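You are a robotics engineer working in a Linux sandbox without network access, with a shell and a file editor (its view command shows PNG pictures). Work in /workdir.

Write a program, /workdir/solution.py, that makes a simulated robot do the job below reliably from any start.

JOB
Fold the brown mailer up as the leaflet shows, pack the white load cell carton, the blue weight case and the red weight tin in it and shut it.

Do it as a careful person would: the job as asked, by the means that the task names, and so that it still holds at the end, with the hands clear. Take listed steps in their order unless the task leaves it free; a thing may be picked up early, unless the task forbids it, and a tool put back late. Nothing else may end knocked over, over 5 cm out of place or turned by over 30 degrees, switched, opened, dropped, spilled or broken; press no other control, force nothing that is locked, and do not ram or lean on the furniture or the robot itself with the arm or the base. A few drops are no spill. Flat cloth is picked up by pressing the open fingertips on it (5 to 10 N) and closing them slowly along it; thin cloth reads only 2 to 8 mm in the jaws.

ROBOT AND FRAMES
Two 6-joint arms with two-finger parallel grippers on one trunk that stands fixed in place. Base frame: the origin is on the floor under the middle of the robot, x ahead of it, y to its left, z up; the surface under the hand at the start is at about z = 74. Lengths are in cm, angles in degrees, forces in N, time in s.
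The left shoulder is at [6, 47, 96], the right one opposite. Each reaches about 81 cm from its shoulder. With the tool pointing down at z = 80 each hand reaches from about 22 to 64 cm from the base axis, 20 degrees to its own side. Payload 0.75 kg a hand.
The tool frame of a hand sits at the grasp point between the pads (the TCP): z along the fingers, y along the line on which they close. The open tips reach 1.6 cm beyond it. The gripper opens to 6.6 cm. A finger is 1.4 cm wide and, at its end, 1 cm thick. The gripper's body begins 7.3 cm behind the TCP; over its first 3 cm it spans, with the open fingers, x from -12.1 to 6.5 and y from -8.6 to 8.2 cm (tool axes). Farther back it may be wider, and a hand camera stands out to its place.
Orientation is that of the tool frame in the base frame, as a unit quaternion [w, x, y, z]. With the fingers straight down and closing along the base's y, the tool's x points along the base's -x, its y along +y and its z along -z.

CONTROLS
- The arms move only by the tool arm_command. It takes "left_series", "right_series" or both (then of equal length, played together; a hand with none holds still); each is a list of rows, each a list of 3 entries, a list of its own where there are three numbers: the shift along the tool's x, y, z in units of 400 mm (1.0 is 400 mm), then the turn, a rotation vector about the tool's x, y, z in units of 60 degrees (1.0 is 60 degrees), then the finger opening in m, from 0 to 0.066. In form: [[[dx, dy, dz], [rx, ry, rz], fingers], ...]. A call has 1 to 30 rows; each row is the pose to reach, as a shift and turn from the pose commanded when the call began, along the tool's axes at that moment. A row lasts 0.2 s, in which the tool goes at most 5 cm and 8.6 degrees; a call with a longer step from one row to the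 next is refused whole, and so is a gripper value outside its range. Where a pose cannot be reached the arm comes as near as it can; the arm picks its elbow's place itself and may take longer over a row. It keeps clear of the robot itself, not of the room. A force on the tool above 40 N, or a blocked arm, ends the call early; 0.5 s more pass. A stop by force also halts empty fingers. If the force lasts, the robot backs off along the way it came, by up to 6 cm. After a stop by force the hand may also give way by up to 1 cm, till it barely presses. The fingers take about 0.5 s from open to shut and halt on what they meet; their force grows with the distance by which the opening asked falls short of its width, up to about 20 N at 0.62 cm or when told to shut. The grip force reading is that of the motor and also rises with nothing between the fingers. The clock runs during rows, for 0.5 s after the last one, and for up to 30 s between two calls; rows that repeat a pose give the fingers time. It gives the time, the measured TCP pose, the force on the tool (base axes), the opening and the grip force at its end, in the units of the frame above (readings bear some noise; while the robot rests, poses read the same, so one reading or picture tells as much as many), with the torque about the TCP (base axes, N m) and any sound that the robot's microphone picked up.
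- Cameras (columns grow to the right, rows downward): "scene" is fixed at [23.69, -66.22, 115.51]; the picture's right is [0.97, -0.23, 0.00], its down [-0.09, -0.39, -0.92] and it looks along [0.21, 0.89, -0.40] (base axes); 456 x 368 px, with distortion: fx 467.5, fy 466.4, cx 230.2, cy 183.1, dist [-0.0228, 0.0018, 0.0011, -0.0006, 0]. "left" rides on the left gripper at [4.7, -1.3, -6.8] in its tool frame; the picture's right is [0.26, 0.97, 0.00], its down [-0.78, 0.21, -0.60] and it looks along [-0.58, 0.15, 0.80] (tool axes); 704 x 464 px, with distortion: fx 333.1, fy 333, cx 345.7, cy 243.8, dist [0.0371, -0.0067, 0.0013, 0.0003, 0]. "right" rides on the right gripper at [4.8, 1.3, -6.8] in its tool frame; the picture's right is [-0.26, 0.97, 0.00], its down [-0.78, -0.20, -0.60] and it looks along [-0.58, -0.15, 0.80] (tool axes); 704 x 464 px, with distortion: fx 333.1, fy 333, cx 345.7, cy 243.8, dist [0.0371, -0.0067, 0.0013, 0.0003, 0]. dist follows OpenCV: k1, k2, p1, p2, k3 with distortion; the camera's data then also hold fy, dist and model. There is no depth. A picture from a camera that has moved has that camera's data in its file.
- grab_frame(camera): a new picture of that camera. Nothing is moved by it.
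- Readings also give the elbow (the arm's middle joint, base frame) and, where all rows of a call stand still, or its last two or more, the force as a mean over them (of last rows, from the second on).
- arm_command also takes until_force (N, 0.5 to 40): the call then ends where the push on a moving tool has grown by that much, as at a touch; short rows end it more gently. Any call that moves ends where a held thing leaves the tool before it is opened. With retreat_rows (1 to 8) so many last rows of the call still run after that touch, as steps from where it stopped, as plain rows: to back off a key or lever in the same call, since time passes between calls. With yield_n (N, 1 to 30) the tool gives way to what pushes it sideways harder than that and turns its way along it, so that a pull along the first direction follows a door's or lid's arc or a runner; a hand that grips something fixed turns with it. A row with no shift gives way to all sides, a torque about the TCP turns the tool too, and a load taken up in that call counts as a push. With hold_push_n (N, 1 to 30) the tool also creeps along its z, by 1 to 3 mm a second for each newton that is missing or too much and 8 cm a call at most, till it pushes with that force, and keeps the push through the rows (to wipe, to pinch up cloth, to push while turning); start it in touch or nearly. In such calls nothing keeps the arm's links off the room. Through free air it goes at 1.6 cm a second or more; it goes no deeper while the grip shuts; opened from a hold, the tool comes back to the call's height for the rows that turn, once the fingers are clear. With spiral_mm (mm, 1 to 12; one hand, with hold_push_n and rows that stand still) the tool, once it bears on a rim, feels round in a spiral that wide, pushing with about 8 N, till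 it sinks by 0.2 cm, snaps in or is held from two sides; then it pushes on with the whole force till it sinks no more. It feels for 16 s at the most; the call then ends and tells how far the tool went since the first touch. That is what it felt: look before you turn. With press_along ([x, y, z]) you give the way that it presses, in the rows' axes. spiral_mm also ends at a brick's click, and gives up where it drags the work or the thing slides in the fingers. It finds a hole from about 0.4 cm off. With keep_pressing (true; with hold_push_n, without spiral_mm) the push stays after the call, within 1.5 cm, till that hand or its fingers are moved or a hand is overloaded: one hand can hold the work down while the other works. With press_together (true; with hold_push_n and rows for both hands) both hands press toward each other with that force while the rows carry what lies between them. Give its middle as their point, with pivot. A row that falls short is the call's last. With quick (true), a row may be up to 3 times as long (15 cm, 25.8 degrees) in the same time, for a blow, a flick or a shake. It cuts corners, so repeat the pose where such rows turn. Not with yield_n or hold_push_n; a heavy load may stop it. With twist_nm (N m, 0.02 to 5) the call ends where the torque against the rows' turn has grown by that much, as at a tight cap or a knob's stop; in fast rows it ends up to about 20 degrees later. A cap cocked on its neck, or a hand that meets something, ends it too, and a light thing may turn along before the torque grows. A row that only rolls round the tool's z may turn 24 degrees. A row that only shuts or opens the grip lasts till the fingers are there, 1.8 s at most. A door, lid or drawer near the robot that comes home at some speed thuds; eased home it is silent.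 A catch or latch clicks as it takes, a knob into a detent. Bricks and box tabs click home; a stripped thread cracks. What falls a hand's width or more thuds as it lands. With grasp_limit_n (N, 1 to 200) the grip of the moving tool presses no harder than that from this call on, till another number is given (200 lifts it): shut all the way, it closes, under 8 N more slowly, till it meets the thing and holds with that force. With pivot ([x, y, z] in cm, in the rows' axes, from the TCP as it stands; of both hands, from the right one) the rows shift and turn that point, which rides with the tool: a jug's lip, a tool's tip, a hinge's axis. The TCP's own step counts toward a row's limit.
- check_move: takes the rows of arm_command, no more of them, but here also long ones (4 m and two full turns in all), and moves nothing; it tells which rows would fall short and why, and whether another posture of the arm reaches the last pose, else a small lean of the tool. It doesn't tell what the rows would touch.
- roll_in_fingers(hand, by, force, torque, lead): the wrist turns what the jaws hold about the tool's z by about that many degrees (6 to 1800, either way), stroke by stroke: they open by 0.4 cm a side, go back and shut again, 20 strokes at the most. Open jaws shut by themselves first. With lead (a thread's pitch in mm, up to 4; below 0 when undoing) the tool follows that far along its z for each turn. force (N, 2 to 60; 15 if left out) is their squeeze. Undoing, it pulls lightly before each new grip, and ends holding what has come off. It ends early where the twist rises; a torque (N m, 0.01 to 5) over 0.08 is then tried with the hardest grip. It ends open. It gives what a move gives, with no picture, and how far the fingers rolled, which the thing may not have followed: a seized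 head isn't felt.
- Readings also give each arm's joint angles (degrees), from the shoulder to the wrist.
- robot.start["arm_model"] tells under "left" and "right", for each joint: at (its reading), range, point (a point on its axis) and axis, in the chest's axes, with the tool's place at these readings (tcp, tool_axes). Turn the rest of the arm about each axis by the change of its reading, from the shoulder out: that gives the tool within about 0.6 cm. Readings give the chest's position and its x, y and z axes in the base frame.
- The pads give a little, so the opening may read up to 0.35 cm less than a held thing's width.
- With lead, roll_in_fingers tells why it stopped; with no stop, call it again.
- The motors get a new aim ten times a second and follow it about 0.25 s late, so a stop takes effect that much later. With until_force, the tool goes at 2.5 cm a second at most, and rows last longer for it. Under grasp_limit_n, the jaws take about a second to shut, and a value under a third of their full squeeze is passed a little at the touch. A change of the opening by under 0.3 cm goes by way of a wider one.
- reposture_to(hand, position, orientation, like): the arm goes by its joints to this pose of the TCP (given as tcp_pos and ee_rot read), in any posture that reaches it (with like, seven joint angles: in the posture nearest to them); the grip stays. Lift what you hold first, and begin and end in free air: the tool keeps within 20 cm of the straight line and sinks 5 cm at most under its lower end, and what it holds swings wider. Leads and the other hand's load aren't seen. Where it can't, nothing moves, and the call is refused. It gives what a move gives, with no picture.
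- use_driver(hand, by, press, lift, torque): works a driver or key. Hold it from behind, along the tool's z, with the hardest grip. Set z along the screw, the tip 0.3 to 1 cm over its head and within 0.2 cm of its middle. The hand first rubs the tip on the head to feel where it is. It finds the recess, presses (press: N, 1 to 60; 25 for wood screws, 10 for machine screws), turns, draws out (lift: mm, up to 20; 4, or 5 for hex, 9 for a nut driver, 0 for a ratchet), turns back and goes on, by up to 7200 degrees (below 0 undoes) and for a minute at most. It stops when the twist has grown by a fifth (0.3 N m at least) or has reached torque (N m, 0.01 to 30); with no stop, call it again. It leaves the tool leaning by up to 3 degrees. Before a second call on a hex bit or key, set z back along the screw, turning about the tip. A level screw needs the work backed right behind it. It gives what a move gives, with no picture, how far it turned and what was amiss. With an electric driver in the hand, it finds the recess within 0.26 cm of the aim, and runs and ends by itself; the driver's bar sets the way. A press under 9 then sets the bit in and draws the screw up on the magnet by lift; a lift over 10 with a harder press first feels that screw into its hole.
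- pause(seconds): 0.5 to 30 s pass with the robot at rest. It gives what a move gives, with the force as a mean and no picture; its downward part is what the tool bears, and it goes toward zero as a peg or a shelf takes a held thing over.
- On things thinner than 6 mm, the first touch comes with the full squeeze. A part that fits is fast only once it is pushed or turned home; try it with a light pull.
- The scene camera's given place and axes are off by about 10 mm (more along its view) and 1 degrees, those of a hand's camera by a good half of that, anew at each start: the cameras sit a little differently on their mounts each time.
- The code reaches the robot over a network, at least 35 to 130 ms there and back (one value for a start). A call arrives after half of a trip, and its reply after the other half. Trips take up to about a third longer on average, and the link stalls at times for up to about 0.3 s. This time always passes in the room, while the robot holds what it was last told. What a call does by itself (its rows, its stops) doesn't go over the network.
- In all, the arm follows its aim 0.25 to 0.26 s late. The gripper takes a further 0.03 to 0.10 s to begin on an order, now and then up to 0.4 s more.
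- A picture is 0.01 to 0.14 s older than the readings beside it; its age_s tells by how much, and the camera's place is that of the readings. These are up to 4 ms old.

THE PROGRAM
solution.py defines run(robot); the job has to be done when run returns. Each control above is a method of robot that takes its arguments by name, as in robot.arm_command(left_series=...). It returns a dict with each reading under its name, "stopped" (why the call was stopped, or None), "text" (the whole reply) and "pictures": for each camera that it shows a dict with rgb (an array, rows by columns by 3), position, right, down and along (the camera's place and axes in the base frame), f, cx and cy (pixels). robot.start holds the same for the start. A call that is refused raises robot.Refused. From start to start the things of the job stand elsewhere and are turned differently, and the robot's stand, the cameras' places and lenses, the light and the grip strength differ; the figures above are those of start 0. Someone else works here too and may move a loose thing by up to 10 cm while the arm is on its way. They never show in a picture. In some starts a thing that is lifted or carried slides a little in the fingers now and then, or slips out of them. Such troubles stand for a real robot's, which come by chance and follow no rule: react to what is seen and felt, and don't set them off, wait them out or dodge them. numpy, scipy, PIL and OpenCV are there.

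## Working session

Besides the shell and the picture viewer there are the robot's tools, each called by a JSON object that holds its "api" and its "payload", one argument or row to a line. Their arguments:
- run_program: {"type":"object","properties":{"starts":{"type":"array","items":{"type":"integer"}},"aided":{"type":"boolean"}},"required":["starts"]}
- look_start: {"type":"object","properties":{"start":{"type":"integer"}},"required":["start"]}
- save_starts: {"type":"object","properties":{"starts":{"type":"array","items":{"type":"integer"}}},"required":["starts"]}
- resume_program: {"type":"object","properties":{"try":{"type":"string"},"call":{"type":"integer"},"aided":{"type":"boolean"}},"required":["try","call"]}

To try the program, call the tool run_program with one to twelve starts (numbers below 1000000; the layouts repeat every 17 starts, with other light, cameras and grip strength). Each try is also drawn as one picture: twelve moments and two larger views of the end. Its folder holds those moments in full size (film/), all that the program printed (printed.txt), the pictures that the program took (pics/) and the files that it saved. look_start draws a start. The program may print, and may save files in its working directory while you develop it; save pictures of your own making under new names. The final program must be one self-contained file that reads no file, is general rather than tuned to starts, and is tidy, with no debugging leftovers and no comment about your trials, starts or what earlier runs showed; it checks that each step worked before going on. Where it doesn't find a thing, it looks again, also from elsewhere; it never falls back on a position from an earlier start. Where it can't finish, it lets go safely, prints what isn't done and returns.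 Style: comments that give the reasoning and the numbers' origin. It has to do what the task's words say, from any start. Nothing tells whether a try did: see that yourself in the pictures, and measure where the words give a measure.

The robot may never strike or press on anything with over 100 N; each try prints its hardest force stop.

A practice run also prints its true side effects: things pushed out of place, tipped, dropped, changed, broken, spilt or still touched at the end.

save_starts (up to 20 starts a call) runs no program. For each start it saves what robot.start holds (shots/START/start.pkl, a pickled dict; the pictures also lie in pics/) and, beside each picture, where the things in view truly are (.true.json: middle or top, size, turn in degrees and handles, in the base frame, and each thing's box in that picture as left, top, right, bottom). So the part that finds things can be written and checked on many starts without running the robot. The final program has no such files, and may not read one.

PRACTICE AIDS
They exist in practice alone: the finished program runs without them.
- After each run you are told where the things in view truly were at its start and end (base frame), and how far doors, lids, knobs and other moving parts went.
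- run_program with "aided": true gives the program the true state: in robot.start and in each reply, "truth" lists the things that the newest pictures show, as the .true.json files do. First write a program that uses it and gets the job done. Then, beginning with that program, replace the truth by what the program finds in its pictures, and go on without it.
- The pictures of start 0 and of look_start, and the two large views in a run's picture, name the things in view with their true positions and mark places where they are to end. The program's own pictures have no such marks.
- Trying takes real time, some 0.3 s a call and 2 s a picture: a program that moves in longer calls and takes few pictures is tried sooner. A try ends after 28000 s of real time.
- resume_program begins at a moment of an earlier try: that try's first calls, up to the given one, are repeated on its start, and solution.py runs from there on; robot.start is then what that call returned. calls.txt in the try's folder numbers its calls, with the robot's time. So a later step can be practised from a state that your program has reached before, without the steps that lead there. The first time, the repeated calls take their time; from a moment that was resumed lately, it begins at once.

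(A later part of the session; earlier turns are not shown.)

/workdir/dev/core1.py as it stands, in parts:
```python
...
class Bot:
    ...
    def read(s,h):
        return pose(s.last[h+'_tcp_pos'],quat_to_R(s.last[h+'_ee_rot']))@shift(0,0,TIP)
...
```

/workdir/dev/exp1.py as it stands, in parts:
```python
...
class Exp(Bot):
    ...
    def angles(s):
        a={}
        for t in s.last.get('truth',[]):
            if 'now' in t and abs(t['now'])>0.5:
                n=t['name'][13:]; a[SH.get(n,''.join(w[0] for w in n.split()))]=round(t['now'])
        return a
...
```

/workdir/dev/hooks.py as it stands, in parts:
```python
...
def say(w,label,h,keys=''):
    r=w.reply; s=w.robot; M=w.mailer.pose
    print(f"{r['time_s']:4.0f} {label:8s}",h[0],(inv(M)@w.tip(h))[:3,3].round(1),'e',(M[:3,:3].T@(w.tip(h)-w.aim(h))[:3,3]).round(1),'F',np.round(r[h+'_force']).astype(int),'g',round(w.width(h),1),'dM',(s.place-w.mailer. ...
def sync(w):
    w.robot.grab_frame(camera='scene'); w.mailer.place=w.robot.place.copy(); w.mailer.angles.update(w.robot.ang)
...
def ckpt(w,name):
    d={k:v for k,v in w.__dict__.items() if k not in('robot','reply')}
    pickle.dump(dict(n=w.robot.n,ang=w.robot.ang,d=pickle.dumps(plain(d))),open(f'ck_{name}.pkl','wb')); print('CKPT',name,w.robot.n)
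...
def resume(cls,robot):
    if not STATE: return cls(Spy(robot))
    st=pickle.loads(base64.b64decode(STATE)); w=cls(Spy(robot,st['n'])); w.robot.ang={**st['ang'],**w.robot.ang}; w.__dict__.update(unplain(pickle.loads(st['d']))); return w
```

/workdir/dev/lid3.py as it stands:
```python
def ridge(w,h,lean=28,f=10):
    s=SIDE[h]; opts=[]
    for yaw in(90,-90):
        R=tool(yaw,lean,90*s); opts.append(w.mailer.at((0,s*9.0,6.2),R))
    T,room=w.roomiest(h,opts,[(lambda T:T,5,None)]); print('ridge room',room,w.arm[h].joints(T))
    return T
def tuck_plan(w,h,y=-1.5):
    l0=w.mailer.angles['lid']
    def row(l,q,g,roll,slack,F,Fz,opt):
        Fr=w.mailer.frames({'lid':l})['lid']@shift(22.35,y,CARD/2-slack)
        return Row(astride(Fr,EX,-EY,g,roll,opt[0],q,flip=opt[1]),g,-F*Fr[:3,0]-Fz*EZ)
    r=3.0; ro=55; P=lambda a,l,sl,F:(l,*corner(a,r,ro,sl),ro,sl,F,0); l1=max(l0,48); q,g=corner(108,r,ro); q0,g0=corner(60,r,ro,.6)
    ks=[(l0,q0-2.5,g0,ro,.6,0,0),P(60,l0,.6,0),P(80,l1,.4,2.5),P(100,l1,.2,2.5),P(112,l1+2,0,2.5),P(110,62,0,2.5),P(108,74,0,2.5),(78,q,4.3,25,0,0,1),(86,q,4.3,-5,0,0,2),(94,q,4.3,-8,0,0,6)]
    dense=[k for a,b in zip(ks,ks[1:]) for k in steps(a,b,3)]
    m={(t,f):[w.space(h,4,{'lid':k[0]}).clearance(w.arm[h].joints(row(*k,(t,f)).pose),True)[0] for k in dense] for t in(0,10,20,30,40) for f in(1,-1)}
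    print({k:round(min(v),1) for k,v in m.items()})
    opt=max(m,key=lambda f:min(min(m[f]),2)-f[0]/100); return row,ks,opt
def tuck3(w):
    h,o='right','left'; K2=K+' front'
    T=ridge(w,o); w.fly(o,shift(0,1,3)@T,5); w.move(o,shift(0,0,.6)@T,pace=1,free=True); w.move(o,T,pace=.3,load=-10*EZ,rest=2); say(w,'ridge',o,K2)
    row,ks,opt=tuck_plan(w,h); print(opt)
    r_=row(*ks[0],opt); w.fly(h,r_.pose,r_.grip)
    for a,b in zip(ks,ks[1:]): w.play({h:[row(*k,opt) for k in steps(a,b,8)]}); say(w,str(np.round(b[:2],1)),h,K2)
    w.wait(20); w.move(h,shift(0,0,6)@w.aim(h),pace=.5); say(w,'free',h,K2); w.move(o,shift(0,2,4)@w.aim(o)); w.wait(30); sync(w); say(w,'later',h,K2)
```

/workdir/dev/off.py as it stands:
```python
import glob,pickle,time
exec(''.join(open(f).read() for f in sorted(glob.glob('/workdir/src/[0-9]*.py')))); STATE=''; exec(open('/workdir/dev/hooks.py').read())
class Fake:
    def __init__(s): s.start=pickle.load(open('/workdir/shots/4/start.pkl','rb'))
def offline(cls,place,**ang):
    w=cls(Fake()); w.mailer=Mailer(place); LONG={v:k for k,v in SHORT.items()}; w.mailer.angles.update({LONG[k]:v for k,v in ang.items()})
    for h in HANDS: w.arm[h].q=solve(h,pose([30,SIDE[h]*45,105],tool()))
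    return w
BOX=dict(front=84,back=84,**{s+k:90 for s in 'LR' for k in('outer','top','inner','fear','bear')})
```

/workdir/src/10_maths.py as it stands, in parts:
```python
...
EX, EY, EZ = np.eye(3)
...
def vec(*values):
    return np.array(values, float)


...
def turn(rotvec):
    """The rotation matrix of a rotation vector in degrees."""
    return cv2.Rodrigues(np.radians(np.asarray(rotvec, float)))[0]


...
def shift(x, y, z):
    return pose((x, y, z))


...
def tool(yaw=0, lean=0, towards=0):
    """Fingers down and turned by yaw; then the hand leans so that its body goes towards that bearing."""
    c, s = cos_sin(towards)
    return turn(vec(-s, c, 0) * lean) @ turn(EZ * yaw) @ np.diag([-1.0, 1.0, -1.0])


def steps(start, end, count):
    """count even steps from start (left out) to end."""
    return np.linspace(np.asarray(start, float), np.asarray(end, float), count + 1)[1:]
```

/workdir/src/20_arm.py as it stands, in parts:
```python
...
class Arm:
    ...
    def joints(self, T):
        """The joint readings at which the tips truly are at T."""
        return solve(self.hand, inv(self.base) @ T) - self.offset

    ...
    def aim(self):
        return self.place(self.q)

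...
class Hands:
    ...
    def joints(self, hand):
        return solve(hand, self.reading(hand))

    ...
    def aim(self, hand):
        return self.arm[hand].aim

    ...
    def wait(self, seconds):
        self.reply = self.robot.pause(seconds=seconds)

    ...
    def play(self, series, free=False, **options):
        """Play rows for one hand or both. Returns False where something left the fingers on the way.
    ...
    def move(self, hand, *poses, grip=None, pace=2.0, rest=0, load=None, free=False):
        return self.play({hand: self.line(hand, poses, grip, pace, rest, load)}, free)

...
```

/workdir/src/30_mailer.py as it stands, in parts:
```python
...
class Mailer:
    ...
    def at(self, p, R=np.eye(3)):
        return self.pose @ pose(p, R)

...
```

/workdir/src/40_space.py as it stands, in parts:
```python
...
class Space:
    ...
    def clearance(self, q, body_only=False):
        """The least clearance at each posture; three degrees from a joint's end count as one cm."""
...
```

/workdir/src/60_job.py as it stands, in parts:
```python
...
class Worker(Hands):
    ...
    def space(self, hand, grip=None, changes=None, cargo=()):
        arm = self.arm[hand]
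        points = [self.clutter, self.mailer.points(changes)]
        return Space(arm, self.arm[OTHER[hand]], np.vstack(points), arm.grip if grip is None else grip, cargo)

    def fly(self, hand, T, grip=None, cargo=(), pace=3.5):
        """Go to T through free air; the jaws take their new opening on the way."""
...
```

```bash
cd /workdir; sed -i 's/def ridge(w,h,lean=28/def ridge(w,h,lean=35/; s/def tuck_plan(w,h,y=-1.5)/def tuck_plan(w,h,y=-3)/; s/for t in(0,10,20,30,40)/for t in(10,17,24)/; s/print({k:round(min(v),1)/print({k:round(float(min(v)),1)/' dev/lid3.py
cat dev/lidtest.py dev/lid2.py dev/lid3.py - <<'EOF' | dev/b.sh runs/053_start4/ck_wings.pkl
def run(robot):
    w=resume(Worker,robot); sync(w); tuck3(w); ckpt(w,'shut')
EOF
ls runs | tail -3
```

```text
resume at 415
051_start4
052_start4
053_start4
```

{"api": "resume_program", "payload": {
  "try": "053_start4",
  "call": 415,
  "aided": true
}}

```text
start 4: the program ran to its end; ended at 1039 s after 19 calls; force stops 0; side effects: none; picture: runs/054_start4/film.png
truly, at the start (base frame, cm): brown mailer middle [34.8, 8.3, 74.1], turned -77.0 degrees; white load cell carton middle [52.6, -9.3, 74.8], turned 161.0 degrees; brown mailer inside top [35.2, 8.4, 74.3], turned -77.0 degrees; blue weight case middle [61.7, -8.8, 74.8], turned 97.0 degrees; red weight tin middle [54.4, -17.0, 74.8], turned -71.0 degrees; brown mailer left back ear middle [40.5, 20.9, 74.1], turned to 0.0 degrees (shut 90.0, open 0.0); brown mailer left outer wall middle [32.1, 19.8, 74.1], turned to -0.0 degrees (shut 90.0, open 0.0); brown mailer left wall top middle [31.4, 22.9, 74.1], turned to 0.0 degrees (shut 90.0, open 0.0); brown mailer back wall middle [43.1, 10.3, 74.1], turned to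 -0.0 degrees (shut 90.0, open 0.0); brown mailer left inner wall middle [30.6, 26.0, 74.1], turned to 0.0 degrees (shut 90.0, open 0.0); brown mailer left lid wing middle [49.1, 21.8, 74.1], turned to 0.0 degrees (shut 90.0, open 0.0); blue spacer middle [36.5, -29.0, 74.6], turned -86.0 degrees; brown mailer left front ear middle [24.1, 17.1, 74.1], turned to -0.0 degrees (shut 90.0, open 0.0); thumb nut middle [44.0, -29.0, 74.7], turned 0.0 degrees; brown mailer lid middle [51.3, 12.2, 74.1], turned to -0.0 degrees (shut 90.0, open 0.0); brown mailer right inner wall middle [38.9, -9.4, 74.1], turned to 0.0 degrees (shut 90.0, open 0.0)
truly, at the end (base frame, cm): brown mailer middle [35.3, -0.8, 74.1], turned -79.0 degrees; white load cell carton middle [34.4, 2.5, 75.1], turned -167.0 degrees; blue weight case middle [61.7, -8.8, 74.8], turned 97.0 degrees; red weight tin middle [34.8, -4.2, 75.1], turned -91.0 degrees; brown mailer tuck flap middle [29.0, -2.0, 83.4], turned to 44.4 degrees (shut 90.0, open 0.0); brown mailer left wall top middle [33.7, 7.6, 80.0], turned to 89.1 degrees (shut 90.0, open 0.0); brown mailer left lid wing middle [33.8, 6.8, 80.2], turned to 88.2 degrees (shut 90.0, open 0.0); brown mailer left outer wall middle [33.6, 7.9, 77.1], turned to 89.5 degrees (shut 90.0, open 0.0); brown mailer left inner wall middle [33.8, 7.2, 77.1], turned to 90.1 degrees (shut 90.0, open 0.0); brown mailer lid middle [36.2, -0.6, 82.1], turned to 69.9 degrees (shut 90.0, open 0.0); brown mailer left back ear middle [36.9, 8.2, 77.1], turned to 89.5 degrees (shut 90.0, open 0.0); brown mailer right lid wing middle [36.8, -8.4, 80.2], turned to 88.3 degrees (shut 90.0, open 0.0); brown mailer right wall top middle [36.9, -9.1, 80.0], turned to 78.8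 degrees (shut 90.0, open 0.0); brown mailer front wall middle [29.5, -1.9, 77.0], turned to 84.2 degrees (shut 90.0, open 0.0); brown mailer right front ear middle [33.5, -9.8, 77.2], turned to 89.5 degrees (shut 90.0, open 0.0); brown mailer right inner wall middle [36.9, -8.8, 77.2], turned to 100.4 degrees (shut 90.0, open 0.0)
truly, parts that move: brown mailer left back ear turns from 90 (shut) to 0 (open) degrees: 0 at the start, 0 to 89.5 on the way, 89.5 at the end; brown mailer left outer wall turns from 90 (shut) to 0 (open) degrees: -0 at the start, -0 to 89.5 on the way, 89.5 at the end; brown mailer left wall top turns from 90 (shut) to 0 (open) degrees: 0 at the start, 0 to 89.2 on the way, 89.1 at the end; brown mailer back wall turns from 90 (shut) to 0 (open) degrees: -0 at the start, -0 to 85.2 on the way, 85.2 at the end; brown mailer left inner wall turns from 90 (shut) to 0 (open) degrees: 0 at the start, 0 to 90.1 on the way, 90.1 at the end; brown mailer left lid wing turns from 90 (shut) to 0 (open) degrees: 0 at the start, 0 to 117.7 on the way, 88.2 at the end; brown mailer left front ear turns from 90 (shut) to 0 (open) degrees: -0 at the start, -0 to -0 on the way, -0 at the end; brown mailer lid turns from 90 (shut) to 0 (open) degrees: -0 at the start, -0 to 89.9 on the way, 69.9 at the end
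ridge room 3.0317446250662834 [-47.91  23.02 118.24 -62.01  19.1   92.46]
 955 ridge    l [-0.5  9.7  5. ] e [-0.5  0.7 -1.2] F [1 0 1] g 5.0 dM [0. 0. 0.] 0 front=84 back=85 lid=47 tuck=71 Lwing=87 Rwing=87
{(10, 1): -3.1, (10, -1): -0.9, (17, 1): -1.3, (17, -1): -1.7, (24, 1): 0.5, (24, -1): 0.5}
(24, 1)
 963 [46.9  0.7] r [-2.3 -3.  14.1] e [-0.1  0.   0.1] F [-3 -4  1] g 4.0 dM [0. 0. 0.] 0 front=84 back~85 lid=47 tuck=71 Lwing=87 Rwing=87
 966 [48.   1.8] r [-1.3 -3.6 12.9] e [ 0.6 -0.6 -0.1] F [0 0 3] g 4.2 dM [ 0.5 -0.1  2. ] 0 front~84 back~85 lid=48 tuck=83 Lwing=87 Rwing=87
 968 [48.   2.7] r [-0.7 -3.3 12.2] e [ 0.7 -0.3  0.1] F [-4 -4  3] g 4.1 dM [0.9 0.1 3. ] 0 front~84 back~85 lid=50 tuck=91 Lwing=87 Rwing=88
 971 [50.   3.1] r [-0.6 -3.5 11.4] e [ 0.6 -0.5 -0.1] F [0 1 4] g 3.7 dM [1.4 0.2 5. ] 0 front=84 back~85 lid=57 tuck=89 Lwing=88 Rwing=88
 973 [62.  3.] r [-1.5 -3.6 10.1] e [ 0.8 -0.6  0.2] F [ 3  5 -1] g 3.6 dM [1.5 0.2 5. ] 0 front=84 back~85 lid=66 tuck=87 Lwing=88 Rwing=88
 976 [74.   2.9] r [-2.  -3.3  9.1] e [ 1.  -0.3  1. ] F [-2 -4 14] g 3.9 dM [1.7 0.3 5. ] 0 front=84 back~85 lid=71 tuck=84 Lwing=88 Rwing=88
 979 [78.   2.9] r [-3.4 -3.2  8.4] e [ 0.3 -0.2  0.1] F [-2 -4  3] g 4.3 dM [1.4 0.3 4. ] 0 front=84 back~85 lid=80 tuck=68 Lwing=88 Rwing=88
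 981 [86.   2.9] r [-3.5 -3.2  8.1] e [ 0.3 -0.2  0.1] F [-5 -5  5] g 4.3 dM [1.4 0.3 4. ] 0 front=84 back~85 lid=86 tuck=47 Lwing=89 Rwing=89
 983 [94.   2.9] r [-3.6 -3.2  7.3] e [ 0.3 -0.2  0.5] F [4 6 6] g 4.3 dM [1.4 0.3 4. ] 0 front=84 back~85 lid=90 tuck=27 Lwing=89 Rwing=89
1007 free     r [-3.9 -3.  12.9] e [ 0.1 -0.   0.1] F [ 0  1 -4] g 4.3 dM [1.4 0.2 4. ] 0 front=84 back~85 lid=70 tuck=44 Lwing=88 Rwing=88
1039 later    r [-5.4 -2.5 13.6] e [0.2 0.2 0.9] F [ 1  1 -1] g 4.3 dM [0. 0. 0.] 0 front=84 back~85 lid=70 tuck=44 Lwing=88 Rwing=88
CKPT shut 434
```

```bash
cd /workdir; cat >> dev/lid3.py <<'EOF'
def backstop(w,y,rho,sig,z=3.2,g=6.0):
    b=90-w.mailer.angles['back']; R=turn(EY*b)@turn(-EX*rho)@tool(0,sig,0); n=turn(EY*b)@EX
    return w.mailer.at(vec(5.8,y,0)+turn(EY*b)@EZ*z+n*.7*math.cos(math.radians(sig)),R)
EOF
cat > /tmp/o.py <<'EOF'
exec(open('/workdir/dev/off.py').read()); exec(open('/workdir/dev/lidtest.py').read()); exec(open('/workdir/dev/lid2.py').read()); exec(open('/workdir/dev/lid3.py').read())
import io,contextlib
for place in((34,0,0),(34,3,0),(36,3,0),(34,3,10)):
  res=[]
  for y in(-1,-3):
   for rho in(15,25,33):
    for sig in(18,26):
     w=offline(Worker,place,**BOX,lid=46,Lwing=87,Rwing=87,tuck=71); T=backstop(w,y+1.5,rho,sig); q=w.arm['left'].joints(T); c0=w.space('left',6).clearance(q,True)[0]; w.arm['left'].q=q; w.arm['left'].grip=6
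     with contextlib.redirect_stdout(io.StringIO()): row,ks,opt=tuck_plan(w,'right',y)
     qs=np.array([w.arm['right'].joints(row(*k,opt).pose) for k in ks]); c=min(w.space('right',4,{'lid':k[0]}).clearance(q,True)[0] for k,q in zip(ks,qs))
     res.append((round(float(min(c,c0)),1),round(float(c0),1),round(float(c),1),y,rho,sig,opt))
  print(place,sorted(res)[::-1][:4])
EOF
python /tmp/o.py
```

```text
(34, 0, 0) [(0.9, 1.0, 0.9, -1, 33, 26, (10, 1)), (0.7, 1.4, 0.7, -1, 33, 18, (24, 1)), (0.7, 1.4, 0.7, -3, 33, 18, (24, 1)), (0.4, 1.9, 0.4, -1, 25, 18, (24, 1))]
(34, 3, 0) [(0.9, 2.5, 0.9, -1, 33, 26, (10, 1)), (0.9, 1.7, 0.9, -3, 33, 26, (10, 1)), (0.8, 1.8, 0.8, -1, 25, 26, (10, 1)), (0.7, 1.4, 0.7, -1, 33, 18, (24, 1))]
(36, 3, 0) [(1.3, 1.4, 1.3, -1, 33, 18, (24, 1)), (1.3, 1.4, 1.3, -3, 33, 18, (24, 1)), (1.2, 1.2, 2.2, -1, 33, 26, (24, 1)), (0.4, 1.9, 0.4, -1, 25, 18, (24, 1))]
(34, 3, 10) [(1.7, 2.5, 1.7, -3, 33, 26, (17, 1)), (1.5, 2.5, 1.5, -1, 33, 26, (17, 1)), (1.2, 3.0, 1.2, -1, 25, 26, (24, 1)), (1.2, 1.4, 1.2, -1, 33, 18, (24, 1))]
```

```bash
cd /workdir; cat >> dev/lid3.py <<'EOF'
def tuck4(w,y=-1.5):
    h,o='right','left'; K2=K+' front'; print(w.mailer.place)
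    T=backstop(w,y+.3,33,24); w.fly(o,shift(2,0,3)@T,6); w.move(o,shift(.6,0,0)@T,pace=1,free=True); w.move(o,T,pace=.3,rest=1); say(w,'stop',o,K2)
    row,ks,opt=tuck_plan(w,h,y); print(opt)
    r_=row(*ks[0],opt); w.fly(h,r_.pose,r_.grip)
    for a,b in zip(ks,ks[1:]): w.play({h:[row(*k,opt) for k in steps(a,b,8)]}); say(w,str(np.round(b[:2],1)),h,K2)
    w.wait(20); w.move(h,shift(0,0,6)@w.aim(h),pace=.5); say(w,'free',h,K2); w.move(o,shift(2,0,4)@w.aim(o)); w.wait(30); sync(w); say(w,'later',h,K2)
EOF
cat dev/lidtest.py dev/lid2.py dev/lid3.py - <<'EOF' | dev/b.sh runs/053_start4/ck_wings.pkl
def run(robot):
    w=resume(Worker,robot); sync(w); tuck4(w); ckpt(w,'shut')
EOF
```

```text
resume at 415
```

{"api": "resume_program", "payload": {
  "try": "053_start4",
  "call": 415,
  "aided": true
}}

```text
start 4: the program ran to its end; ended at 1036 s after 19 calls; force stops 0; side effects: none; picture: runs/055_start4/film.png
truly, at the start (base frame, cm): brown mailer middle [34.8, 8.3, 74.1], turned -77.0 degrees; white load cell carton middle [52.6, -9.3, 74.8], turned 161.0 degrees; brown mailer inside top [35.2, 8.4, 74.3], turned -77.0 degrees; blue weight case middle [61.7, -8.8, 74.8], turned 97.0 degrees; red weight tin middle [54.4, -17.0, 74.8], turned -71.0 degrees; brown mailer left back ear middle [40.5, 20.9, 74.1], turned to 0.0 degrees (shut 90.0, open 0.0); brown mailer left outer wall middle [32.1, 19.8, 74.1], turned to -0.0 degrees (shut 90.0, open 0.0); brown mailer left wall top middle [31.4, 22.9, 74.1], turned to 0.0 degrees (shut 90.0, open 0.0); brown mailer back wall middle [43.1, 10.3, 74.1], turned to -0.0 degrees (shut 90.0, open 0.0); brown mailer left inner wall middle [30.6, 26.0, 74.1], turned to 0.0 degrees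 (shut 90.0, open 0.0); brown mailer left lid wing middle [49.1, 21.8, 74.1], turned to 0.0 degrees (shut 90.0, open 0.0); blue spacer middle [36.5, -29.0, 74.6], turned -86.0 degrees; brown mailer left front ear middle [24.1, 17.1, 74.1], turned to -0.0 degrees (shut 90.0, open 0.0); thumb nut middle [44.0, -29.0, 74.7], turned 0.0 degrees; brown mailer lid middle [51.3, 12.2, 74.1], turned to -0.0 degrees (shut 90.0, open 0.0); brown mailer right inner wall middle [38.9, -9.4, 74.1], turned to 0.0 degrees (shut 90.0, open 0.0)
truly, at the end (base frame, cm): brown mailer middle [33.6, -1.4, 74.1], turned -83.0 degrees; blue weight case middle [61.7, -8.8, 74.8], turned 97.0 degrees; brown mailer back wall middle [39.4, -0.7, 77.1], turned to 85.5 degrees (shut 90.0, open 0.0); brown mailer lid middle [34.2, -1.3, 79.8], turned to 96.2 degrees (shut 90.0, open 0.0); brown mailer right back ear middle [38.0, -9.4, 77.1], turned to 89.5 degrees (shut 90.0, open 0.0); brown mailer right wall top middle [34.6, -9.8, 80.0], turned to 78.8 degrees (shut 90.0, open 0.0); brown mailer left back ear middle [35.9, 7.5, 77.1], turned to 89.4 degrees (shut 90.0, open 0.0); brown mailer tuck flap middle [28.5, -2.0, 77.1], turned to 82.4 degrees (shut 90.0, open 0.0); brown mailer front wall middle [27.7, -2.1, 77.0], turned to 84.1 degrees (shut 90.0, open 0.0); brown mailer left lid wing middle [33.2, 6.4, 77.6], turned to 88.9 degrees (shut 90.0, open 0.0); brown mailer left wall top middle [32.5, 7.1, 80.0], turned to 89.1 degrees (shut 90.0, open 0.0); brown mailer left inner wall middle [32.6, 6.7, 77.1], turned to 90.2 degrees (shut 90.0, open 0.0); brown mailer right front ear middle [31.2, -10.3, 77.2], turned to 89.5 degrees (shut 90.0, open 0.0); brown mailer right outer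 wall middle [34.7, -10.2, 77.1], turned to 89.6 degrees (shut 90.0, open 0.0); brown mailer left outer wall middle [32.5, 7.4, 77.1], turned to 89.5 degrees (shut 90.0, open 0.0); brown mailer left front ear middle [29.1, 6.6, 77.2], turned to 89.4 degrees (shut 90.0, open 0.0)
truly, parts that move: brown mailer left back ear turns from 90 (shut) to 0 (open) degrees: 0 at the start, 0 to 89.4 on the way, 89.4 at the end; brown mailer left outer wall turns from 90 (shut) to 0 (open) degrees: -0 at the start, -0 to 89.5 on the way, 89.5 at the end; brown mailer left wall top turns from 90 (shut) to 0 (open) degrees: 0 at the start, 0 to 89.2 on the way, 89.1 at the end; brown mailer back wall turns from 90 (shut) to 0 (open) degrees: -0 at the start, -0 to 85.5 on the way, 85.5 at the end; brown mailer left inner wall turns from 90 (shut) to 0 (open) degrees: 0 at the start, 0 to 90.2 on the way, 90.2 at the end; brown mailer left lid wing turns from 90 (shut) to 0 (open) degrees: 0 at the start, 0 to 88.9 on the way, 88.9 at the end; brown mailer left front ear turns from 90 (shut) to 0 (open) degrees: -0 at the start, -0 to 89.4 on the way, 89.4 at the end; brown mailer lid turns from 90 (shut) to 0 (open) degrees: -0 at the start, -0 to 96.2 on the way, 96.2 at the end
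[33.9 -1.   7. ]
 953 stop     l [ 6.9 -1.2  3.6] e [ 0.2 -0.   0.5] F [11 -8 -4] g 6.0 dM [ 0.  -0.1  0. ] 0 front~84 back=85 lid=46 tuck~71 Lwing=87 Rwing=87
{(10, 1): 0.5, (10, -1): -0.7, (17, 1): 0.8, (17, -1): -2.0, (24, 1): 0.8, (24, -1): -0.3}
(17, 1)
 960 [46.9  0.7] r [-2.2 -1.4 14.1] e [0.  0.1 0.2] F [-2 -6  1] g 4.0 dM [-0.1 -0.1  0. ] 0 front~84 back=85 lid=44 tuck=71 Lwing=86 Rwing=87
 963 [48.   1.8] r [-1.5 -1.8 12.8] e [ 0.4 -0.3 -0. ] F [-1  1  4] g 4.2 dM [ 0.  -0.2  1. ] 0 front~84 back=85 lid=44 tuck=91 Lwing=86 Rwing=87
 966 [48.   2.7] r [-0.8 -1.7 12. ] e [ 0.5 -0.2 -0. ] F [-5 -5  2] g 4.1 dM [ 0.  -0.1  1. ] 0 front~84 back=85 lid=45 tuck=108 Lwing=87 Rwing=87
 968 [50.   3.1] r [-0.7 -1.9 11.4] e [ 0.5 -0.4 -0. ] F [-2 -1  5] g 3.7 dM [ 0.  -0.1  1. ] 0 front=84 back=85 lid=49 tuck=118 Lwing=87 Rwing=87
 970 [62.  3.] r [-1.6 -1.9 10.1] e [ 0.6 -0.4  0.3] F [2 5 0] g 3.7 dM [ 0.  -0.1  1. ] 0 front=84 back=85 lid=58 tuck=117 Lwing=88 Rwing=88
 973 [74.   2.9] r [-2.2 -1.8  8.2] e [ 0.7 -0.3  0.2] F [-2  2  3] g 3.8 dM [0. 0. 1.] 0 front=84 back=85 lid=71 tuck=118 Lwing=88 Rwing=88
 976 [78.   2.9] r [-3.3 -1.6  8.4] e [ 0.4 -0.1  0.2] F [-2 -4  2] g 4.3 dM [-0.2  0.   0. ] 0 front=84 back=85 lid=76 tuck=91 Lwing=88 Rwing=88
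 978 [86.   2.9] r [-3.5 -1.6  8. ] e [ 0.3 -0.1  0. ] F [-4 -6  4] g 4.3 dM [-0.2  0.   0. ] 0 front=84 back=85 lid=86 tuck=89 Lwing=89 Rwing=89
 980 [94.   2.9] r [-3.8 -1.9  6.4] e [ 0.1 -0.4 -0.3] F [4 8 0] g 4.3 dM [-0.3 -0.3  0. ] 0 front=84 back=86 lid=96 tuck=82 Lwing=89 Rwing=89
1004 free     r [-4.  -1.4 12.8] e [-0.   0.1  0.1] F [ 1  1 -5] g 4.3 dM [-0.3 -0.4  0. ] 0 front=84 back=86 lid=96 tuck=82 Lwing=89 Rwing=89
1036 later    r [-3.4 -0.9 13.6] e [0.2 0.2 0.9] F [ 0  2 -2] g 4.3 dM [0. 0. 0.] 0 front=84 back=86 lid=96 tuck=82 Lwing=89 Rwing=89
CKPT shut 434
```

View /workdir/runs/055_start4/film.png

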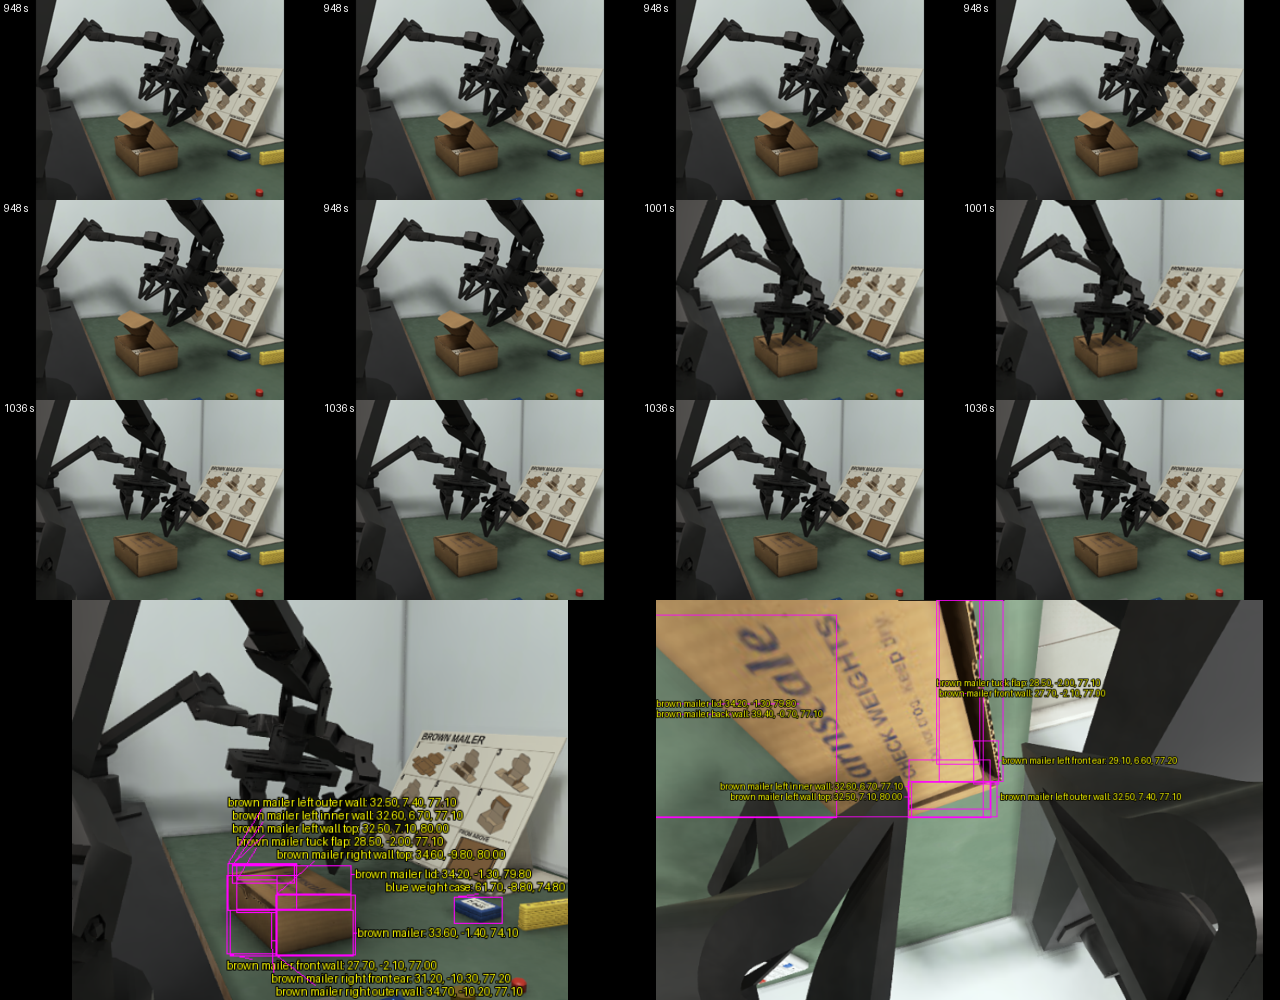

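```bash
cd /workdir
cat dev/flat0.py dev/t2.py dev/fing.py dev/fing2.py dev/collect.py
```

```text
from core0 import *
from scipy.ndimage import map_coordinates
HALF=[(-10.3,0),(-10.45,0.52),(-10.85,0.92),(-11.35,1.05),(-11.35,8.5),(-11.15,8.5),(-10.95,11.05),(-9.55,13.65),(-6.3,13.65),(-5.9,13.2),(-5.78,13.2),(-5.78,14.6),(-5.35,14.6),(-5.05,20.78),(-4,20.78),(-3.9,21.1),(-2.1,21.1),(-2,20.78),(2,20.78),(2.1,21.1),(3.9,21.1),(4,20.78),(5.05,20.78),(5.35,14.6),(5.78,14.6),(5.78,13.2),(5.9,13.2),(6.3,13.65),(9.6,13.65),(11.05,11.05),(11.2,8.5),(11.75,8.4),(12.05,9.2),(12.7,10.1),(14.2,11.3),(16.25,12.55),(20.0,12.55),(21.75,7.7),(22.35,7.7),(22.35,7.25),(25.3,7.25),(26.2,7.07),(26.93,6.58),(27.42,5.85),(27.6,4.95),(27.6,0)]
OUT=np.array(HALF+[(x,-y) for x,y in HALF[-2:0:-1]])
def samples(poly,sp=0.4,inward=False):
    P=[];N=[];I=[]
    area=np.sum(poly[:,0]*np.roll(poly[:,1],-1)-poly[:,1]*np.roll(poly[:,0],-1))
    for i,(a,b) in enumerate(zip(poly,np.roll(poly,-1,0))):
        L=np.linalg.norm(b-a)
        if L<0.8: continue
        n=int((L-0.4)/sp)+1; d=(b-a)/L
        for k in range(n):
            P.append(a+d*(0.2+(L-0.4)*(k+.5)/n)); N.append(V(d[1],-d[0])*np.sign(area)*(-1 if inward else 1)); I.append(i)
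    return np.array(P),np.array(N),np.array(I)
SL=[np.array([(sx*1.8,sy*7.9),(sx*4.15,sy*7.9),(sx*4.15,sy*8.35),(sx*1.8,sy*8.35)]) for sx in(1,-1) for sy in(1,-1)]
def campose(p): return pose(p['position'],Rot.from_matrix(np.c_[p['right'],p['down'],p['along']]).as_matrix())
def project(p,C,P):
    q=(np.asarray(P,float)-C[:3,3])@C[:3,:3]
    z=np.maximum(q[...,2],0.5)
    x=q[...,0]/z;y=q[...,1]/z
    k1,k2,p1,p2,k3=p['dist'];r2=np.minimum(x*x+y*y,2.5);d=1+k1*r2+k2*r2*r2
    return np.stack([p['f']*(x*d+2*p1*x*y+p2*(r2+2*x*x))+p['cx'],p['fy']*(y*d+p1*(r2+2*y*y)+2*p2*x*y)+p['cy']],-1)
def feat(p):
    im=cv2.GaussianBlur(p['rgb'].astype(np.float32),(0,0),0.7)
    br=(im[...,0]-im[...,1]); dark=im.max(-1)<72
    return br,cv2.dilate(dark.astype(np.uint8),np.ones((3,3))).astype(np.float32),im
def twist(x): return pose(x[3:],rot(x[:3]))
def fit(p,C,outline=OUT,radii=(40,25,12,6,4,3)):
    br,dark,im=feat(p); P,N,I=samples(outline); H,W=br.shape
    P=np.c_[P,np.zeros(len(P))];N=np.c_[N,np.zeros(len(N))]
    C0=C.copy()
    for R in radii:
      for _ in range(2):
        facing=((C[:3,3]-P)*N).sum(1)>0
        Q=P.copy();Q[:,2]=np.where(facing,0.02,0.28)
        uv=project(p,C,Q); t=project(p,C,Q+0.05*np.c_[-N[:,1],N[:,0],N[:,2]])-uv
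        n=np.c_[t[:,1],-t[:,0]];n/=np.linalg.norm(n,axis=1)[:,None]+1e-9
        n*=np.sign(((project(p,C,Q+0.05*N)-uv)*n).sum(1))[:,None]
        s=np.arange(-R-3,R+3.01,0.5); G=uv[:,None]+n[:,None]*s[None,:,None]
        prof=map_coordinates(br,[G[...,1],G[...,0]],order=1,mode='constant',cval=np.nan)
        dk=map_coordinates(dark,[G[...,1],G[...,0]],order=1,mode='constant',cval=1)
        g=prof[:,:-12]+prof[:,2:-10]+prof[:,4:-8]-prof[:,8:-4]-prof[:,10:-2]-prof[:,12:]
        ok=(prof[:,:-12]>8)&(prof[:,12:]<-3)&(dk[:,12:]<.5)&(dk[:,:-12]<.5)
        g=np.where(ok,np.nan_to_num(g),0)
        k=np.argmax(g*(1-0.3*np.abs(s[6:-6])/R),1); good=g[np.arange(len(k)),k]>50
        dp=np.maximum(np.nan_to_num(prof[:,:-1]-prof[:,1:]),0)**2; sm=(s[1:]+s[:-1])/2
        off=s[6:-6][k]
        for _ in range(2):
            ww=dp*(np.abs(sm[None]-off[:,None])<2.6); off=(ww*sm).sum(1)/(ww.sum(1)+1e-9)
        J=np.stack([((project(p,C@twist(np.eye(6)[j]*1e-4),Q)-uv)*n).sum(1)/1e-4 for j in range(6)],1)
        w=good*1.0; x0=np.r_[rotvec(C0[:3,:3].T@C[:3,:3]),(C[:3,3]-C0[:3,3])@C[:3,:3]]
        Pi=np.diag(1/np.array([.08]*3+[2.]*3)**2)*max(1,R/2)**2
        for it in range(5):
            x=np.linalg.solve(J.T@(J*w[:,None])+Pi,J.T@(w*off)-Pi@x0)
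            r=off-J@x; w=good/(1+(r/max(0.7,R/6))**2)
        C=C@twist(x)
    cov=np.linalg.inv(J.T@(J*w[:,None])*0.1+Pi)
    return C,dict(n=int(good.sum()),rms=np.sqrt((w*r*r).sum()/max(1,w.sum())),r=r,good=good,I=I,uv=uv,cov=cov,scale=np.linalg.norm(Q-C[:3,3],axis=1)/333,facing=facing)
import sys,pickle; sys.path.insert(0,'dev')
from flat0 import *
from scipy.optimize import least_squares
np.set_printoptions(suppress=True,linewidth=170,precision=2)
F=pickle.load(open('dev/fit4.pkl','rb'))
def grav(h,T):
    q,P,A,_=chain(h,T); z=T[:3,2]
    ms=[(0.8,(P[1]+P[2])/2,2),(0.75,(P[2]+P[3])/2,3),(0.85,P[4]+z*9.5-T[:3,0]*1.5,6)]
    tau=np.zeros(6)
    for m,c,upto in ms:
        for j in range(upto): tau[j]+=np.cross((c-P[j])/100,V(0,0,-9.81*m))@A[j]
    return tau
def true(h,T,dq):
    q,P,A,_=chain(h,T); D=np.eye(4)
    for j in range(6):
        R=rot(A[j]*np.radians(dq[j])); D=D@pose(P[j]-R@P[j],R)
    return D@T
for h in HANDS:
    D=[f for f in F if f[0]==h and f[6]>60]
    taus=np.array([grav(h,f[1]) for f in D])
    qs=np.array([chain(h,f[1])[0] for f in D]); dirs=np.sign(np.r_[qs[:1]*0,np.diff(qs,axis=0)])
    for name,use in [('off',0),('off+grav',1),('off+grav+sign',2),('+dir',3),('+base',4)]:
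        def res(x,show=False):
            out=[];e=[]
            for (c,T,Tt,C0,Cw,cov,n,rms),tau,dr in zip(D,taus,dirs):
                dq=x[:6]+(x[12:18]*tau if use>0 else 0)+(x[18:24]*np.tanh(tau/0.15) if use>1 else 0)+(x[24:30]*dr if use==3 else 0)
                B=twist(np.r_[np.radians(x[30:33]),x[33:36]]) if use==4 else np.eye(4)
                C=shift(35,0,74)@B@shift(-35,0,-74)@true(h,T,dq)@inv(T)@C0@twist(np.r_[np.radians(x[6:9]),x[9:12]])
                E=inv(Cw)@C; d=np.r_[rotvec(E[:3,:3]),E[:3,3]]
                cv=cov*4+np.diag([0.002]*3+[0.05]*3)**2
                out.append(np.linalg.cholesky(np.linalg.inv(cv)).T@d)
                tip=inv(C0)@T[:,3]; e.append(np.r_[(C@tip-Cw@tip)[:3],np.degrees(Cw[:3,:3]@d[:3])])
            if show: return np.array(e)
            return np.r_[np.concatenate(out),x/np.r_[[3]*6,[1]*3,[.6]*3,[1.5]*6,[1]*6,[1]*6,[1]*6]]
        s=least_squares(res,np.zeros(36),loss='soft_l1')
        e=res(s.x,True)
        print(h,name,'cost %.0f'%s.cost,'rms',np.sqrt((e**2).mean(0)),'\n   off',s.x[:6],'cam',s.x[6:12],'\n   comp',s.x[12:18],'sgn',s.x[18:24],'dir/base',s.x[24:30] if use==3 else s.x[30:])
import sys,pickle,json,glob; sys.path.insert(0,'dev')
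from flat0 import *
from mont import mont
from scipy.optimize import least_squares
np.set_printoptions(suppress=True,linewidth=170,precision=3)
NOM={'left':pose([4.72,-1.28,-8.35],rot(np.radians([-31.18,-23.95,72.4]))),'right':pose([4.72,1.28,-8.35],rot(np.radians([-25.67,-33.34,100.8])))}
def model(sh,g):
    w,a,b,t,a2,c=sh; P=[];T=[];O=[];I=[]
    for s in(1,-1):
        for i,(p0,d,ts) in enumerate([((-w,0,0),(-a,b,-1),np.linspace(.25,2.8,12)),((w,t,0),(a2,c,-1),np.linspace(.2,2.0,12)),((0,0,0),(w,0,0),np.linspace(-.7,.7,6))]):
            m=V(1,s,1)
            for u in ts: P.append((V(*p0)+V(*d)*u+V(0,g/2,0))*m); T.append(V(*d)*m); I.append(i)
            O+=[V(0,s*(g/2+.3),-1.2)]*len(ts)
    return np.array(P),np.array(T),np.array(O),np.array(I)
def normals(p,C,P,T,O):
    uv=project(p,C,P); t=project(p,C,P+.02*T)-uv; n=np.c_[t[:,1],-t[:,0]]; n/=np.linalg.norm(n,axis=1)[:,None]
    return uv,n*np.sign(((uv-project(p,C,O))*n).sum(1))[:,None]
def measure(p,C,P,T,O,R):
    im=cv2.GaussianBlur(p['rgb'].astype(np.float32).mean(2),(0,0),.6); uv,n=normals(p,C,P,T,O)
    s=np.arange(-R-3,R+3.01,.5); G=uv[:,None]+n[:,None]*s[None,:,None]
    pr=map_coordinates(im,[G[...,1],G[...,0]],order=1,mode='nearest')
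    lo=pr[:,:-12];hi=pr[:,12:]; sc=np.where((lo<60)&(hi>lo+30),np.log(pr[:,8:-4]+5)-np.log(pr[:,4:-8]+5),0)
    k=np.argmax(sc*(1-.2*np.abs(s[6:-6])/R),1); good=sc[np.arange(len(k)),k]>.25; off=s[6:-6][k]
    dp=np.maximum(np.diff(pr,axis=1),0)**2; sm=(s[1:]+s[:-1])/2
    for _ in range(2):
        ww=dp*(np.abs(sm-off[:,None])<2.6); off=(ww*sm).sum(1)/(ww.sum(1)+1e-9)
    return uv+n*off[:,None],n,good
def fitcam(views,h,sh,x=None,radii=(45,30,15,8,4)):
    x=np.zeros(6) if x is None else x
    for R in radii:
        C=NOM[h]@twist(x); D=[(p,g,*measure(p,C,*model(sh,g)[:3],R)) for p,g in views]
        f=lambda x:np.r_[res(D,h,sh,x)/max(1,R/5),x/np.r_[[.015]*3,[.5]*3]*.5]
        x=least_squares(f,x,loss='cauchy').x
    return x,D
def res(D,h,sh,x):
    C=NOM[h]@twist(x); return np.concatenate([((project(p,C,model(sh,g)[0])-q)*n).sum(1)*good for p,g,q,n,good in D])
if __name__=='__main__':
    sets=[]
    for s in range(17):
        st=pickle.load(open(f'shots/{s}/start.pkl','rb'))
        for h in HANDS: sets.append((s,h,[(st['pictures'][h],6.6)]))
    for c,p,r,_ in pickle.load(open('runs/004_start4/log.pkl','rb'))+pickle.load(open('runs/003_start4/log.pkl','rb')):
        g=r[c+'_gripper_width'] if c!='scene' else 6.6
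        if g<6.4: print(c,g,end=';')
    f=sorted(glob.glob('runs/017_start4/pics/*left.png'))[-1]; p=dict(sets[8][2][0][0]); p['rgb']=cv2.imread(f)[...,::-1].copy(); sets[8][2].append((p,0))
    sh=V(.5,.31,.15,.08,.31,.45); X=[None]*len(sets)
    for it in range(3):
        out=[fitcam(v,h,sh,x,(45,30,15,8,4) if it<2 else (6,3)) for (s,h,v),x in zip(sets,X)]; X=[o[0] for o in out]
        def f(z): return np.concatenate([np.r_[res(o[1],h,z[:6],z[6+6*i:12+6*i])*2,z[6+6*i:12+6*i]/np.r_[[.012]*3,[.4]*3]] for i,(o,(s,h,v)) in enumerate(zip(out,sets))])
        from scipy.sparse import lil_matrix
        z0=np.r_[sh,np.concatenate(X)]; S=lil_matrix((len(f(z0)),len(z0))); S[:,:6]=1; k=0
        for i,o in enumerate(out): n=60*len(o[1])+6; S[k:k+n,6+6*i:12+6*i]=1; k+=n
        z=least_squares(f,z0,jac_sparsity=S,loss='cauchy',x_scale='jac',max_nfev=25).x; sh=z[:6]; X=list(z[6:].reshape(-1,6)); print(sh)
    A=np.array(X); print('mean',np.degrees(A[:,:3].mean(0)),A[:,3:].mean(0),'sd',np.degrees(A[:,:3].std(0)),A[:,3:].std(0))
    print([round(float(np.sqrt((res(o[1],h,sh,x)**2).mean())),2) for o,(s,h,v),x in zip(out,sets,X)])
    for i in (8,9): print(np.degrees(X[i][:3]),X[i][3:])
    ims=[]
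    for i,k in((8,0),(8,1),(9,0),(3,0)):
        s,h,v=sets[i]; p,g=v[k]; im=(255*(p['rgb'][...,::-1]/255.)**0.6).astype(np.uint8); im=cv2.resize(im,None,fx=2,fy=2,interpolation=cv2.INTER_CUBIC)
        for u in project(p,NOM[h]@twist(X[i]),model(sh,g)[0]): cv2.circle(im,(int(u[0]*2+1),int(u[1]*2+1)),1,(0,0,255),-1)
        ims.append(im[200:750,200:1250])
    mont(ims,2,.7)
import sys; sys.path.insert(0,'dev')
import fing
from fing import *
U0=np.linspace(.25,2.8,12);U1=np.linspace(.2,2.0,12);U2=np.linspace(-.35,.35,6)
def model(sh,g):
    p0=np.r_[[[sh[0],sh[1],0]]*12,[[sh[4],sh[5],0]]*12,[[(sh[0]+sh[4])/2,sh[8],sh[9]]]*6]
    d=np.r_[[[sh[2],sh[3],-1]]*12,[[sh[6],sh[7],-1]]*12,[[1,sh[10],sh[11]]]*6]
    P=p0+d*np.r_[U0,U1,U2][:,None]+V(0,g/2,0); m=V(1,-1,1); O=np.tile(V((sh[0]+sh[4])/2,g/2+.3,-1.2),(30,1))
    return np.r_[P,P*m],np.r_[d,d*m],np.r_[O,O*m],None
fing.model=model
_m=fing.measure
def measure(p,C,P,T,O,R):
    q,n,good=_m(p,C,P,T,O,R)
    if abs(O[0,1])<1: good&=np.tile((np.arange(30)>=12)&(np.arange(30)<24),2)
    return q,n,good
fing.measure=measure
if __name__=='__main__':
    sets=[]
    for s in range(37):
        st=pickle.load(open(f'shots/{s}/start.pkl','rb'))
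        for h in HANDS: sets.append((s,h,[({k:v for k,v in st['pictures'][h].items()},6.6)]))
    for c,p,r,_ in pickle.load(open('runs/004_start4/log.pkl','rb'))+pickle.load(open('runs/003_start4/log.pkl','rb')):
        g=r[c+'_gripper_width'] if c!='scene' else 6.6
        if g<6.4: sets[8+(c=='right')][2].append((p,round(g,1)))
    sh=V(-.5,0,-.34,.145,.5,.08,.31,.46,0,0,0,0); sh0=sh.copy(); X=[None]*len(sets)
    for it in range(4):
        out=[fitcam(v,h,sh,x,(45,30,15,8,4) if it<1 else (8,3)) for (s,h,v),x in zip(sets,X)]; X=[o[0] for o in out]
        for gn in range(6):
            H=np.diag(1/np.r_[[.5,.1,.3,.3]*2,.1,.3,.05,.3]**2); gr=-H@(sh-sh0); keep=[]
            for o,(s,h,v),x in zip(out,sets,X):
                f=lambda z:res(o[1],h,z[:12],z[12:]); z=np.r_[sh,x]; r=f(z); J=np.stack([(f(z+np.eye(18)[j]*1e-5)-r)/1e-5 for j in range(18)],1)
                w=1/(1+(r/.5)**2)/.5**2*.3; A=J.T@(J*w[:,None]); b=-J.T@(w*r); Pi=np.diag(1/np.r_[[.01]*3,.45,.45,.8]**2)
                A[12:,12:]+=Pi; b[12:]-=Pi@x; Ai=np.linalg.inv(A[12:,12:]); H+=A[:12,:12]-A[:12,12:]@Ai@A[12:,:12]; gr+=b[:12]-A[:12,12:]@Ai@b[12:]; keep.append((Ai,A[12:,:12],b[12:]))
            d=np.linalg.solve(H,gr); sh=sh+d; X=[x+Ai@(b-B@d) for x,(Ai,B,b) in zip(X,keep)]
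        print(sh)
    print('sd',np.sqrt(np.diag(np.linalg.inv(H))))
    A=np.array(X)
    for k in (0,1): print('mean',np.degrees(A[k::2,:3].mean(0)),A[k::2,3:].mean(0),'sd',np.degrees(A[k::2,:3].std(0)),A[k::2,3:].std(0))
    print([round(float(np.sqrt((res(o[1],h,sh,x)**2).mean())),2) for o,(s,h,v),x in zip(out,sets,X)])
    for i in (8,9): print(np.degrees(X[i][:3]),X[i][3:], 'tip in cam',inv(NOM[sets[i][1]]@twist(X[i]))[:3,3])
NOM={'left':pose([4.72,-1.28,-8.35],rot(np.radians([-31.18,-23.95,72.4]))),'right':pose([4.72,1.28,-8.35],rot(np.radians([-25.67,-33.34,100.8])))}
def look_pose(h,target,dist,tilt,az,yaw):
    d=tool(0,tilt,az)[:,2]; a=unit(NOM[h][:3,:3]@V(0,-.2,1)); A=rot(unit(np.cross(a,V(0,0,1)))*math.acos(a[2]))
    R=tool(yaw,tilt,az)@A
    return pose(target-dist*d-R@NOM[h][:3,3],R)
def run(robot):
    b=Exp(robot); rng=np.random.default_rng(int(abs(robot.start['left_tcp_pos'][0])*100)); log=[]
    for h in HANDS: a=b.arm[h]; a.off*=0; a.base=np.eye(4); a.play=a.play*0; a.bias=a.bias*0; b.aim[h]=b.read(h)
    b.shot('scene'); b.sync(); target=apply(b.M0,V(4,0,0))
    def step(h,q):
        q0=chain(h,b.aim[h])[0]; Ts=[forward(h,q0+(q-q0)*s) for s in np.linspace(0,1,9)[1:]]
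        b.move(h,*Ts,learn=False,g=6.6) if abs(q-q0).max()>8 else b.move(h,Ts[-1],learn=False,g=6.6)
        log.append((h,q,{k:v for k,v in b.last.items() if k not in('pictures','truth','text')}))
    def safe(h,q):
        T=forward(h,q); W=T[:3,3]-T[:3,2]*12
        return margin(h,T)>8 and T[2,3]>88 and W[2]>96 and max(T[0,3],W[0])<56 and min(T[0,3],W[0])>22 and min(SIDE[h]*T[1,3],SIDE[h]*W[1])>-22
    home={h:chain(h,pose([32,SIDE[h]*40,102],tool(SIDE[h]*-20)))[0] for h in HANDS}
    for h in HANDS: step(h,home[h])
    for h in HANDS:
        n=0
        for tries in range(4000):
            tg=target if n<9 or h=='left' else V(45,-12,74)
            T=look_pose(h,tg,rng.uniform(24,40),rng.uniform(0,45),rng.uniform(-180,180),rng.uniform(-180,180)); q=chain(h,T)[0]; q0=chain(h,b.aim[h])[0]
            if margin(h,T)<8 or abs(q-q0).max()>130 or not all(safe(h,q0+(q-q0)*s) for s in np.linspace(.1,1,10)): continue
            step(h,q); b.shot(h); n+=1
            for k in range(3): q=q+rng.normal(size=6)*(.5,1.2,1.2)[k]; step(h,q)
            if n==(10 if h=='left' else 12): break
        step(h,home[h])
    b.save(); pickle.dump(log,open('lag.pkl','wb'))
```

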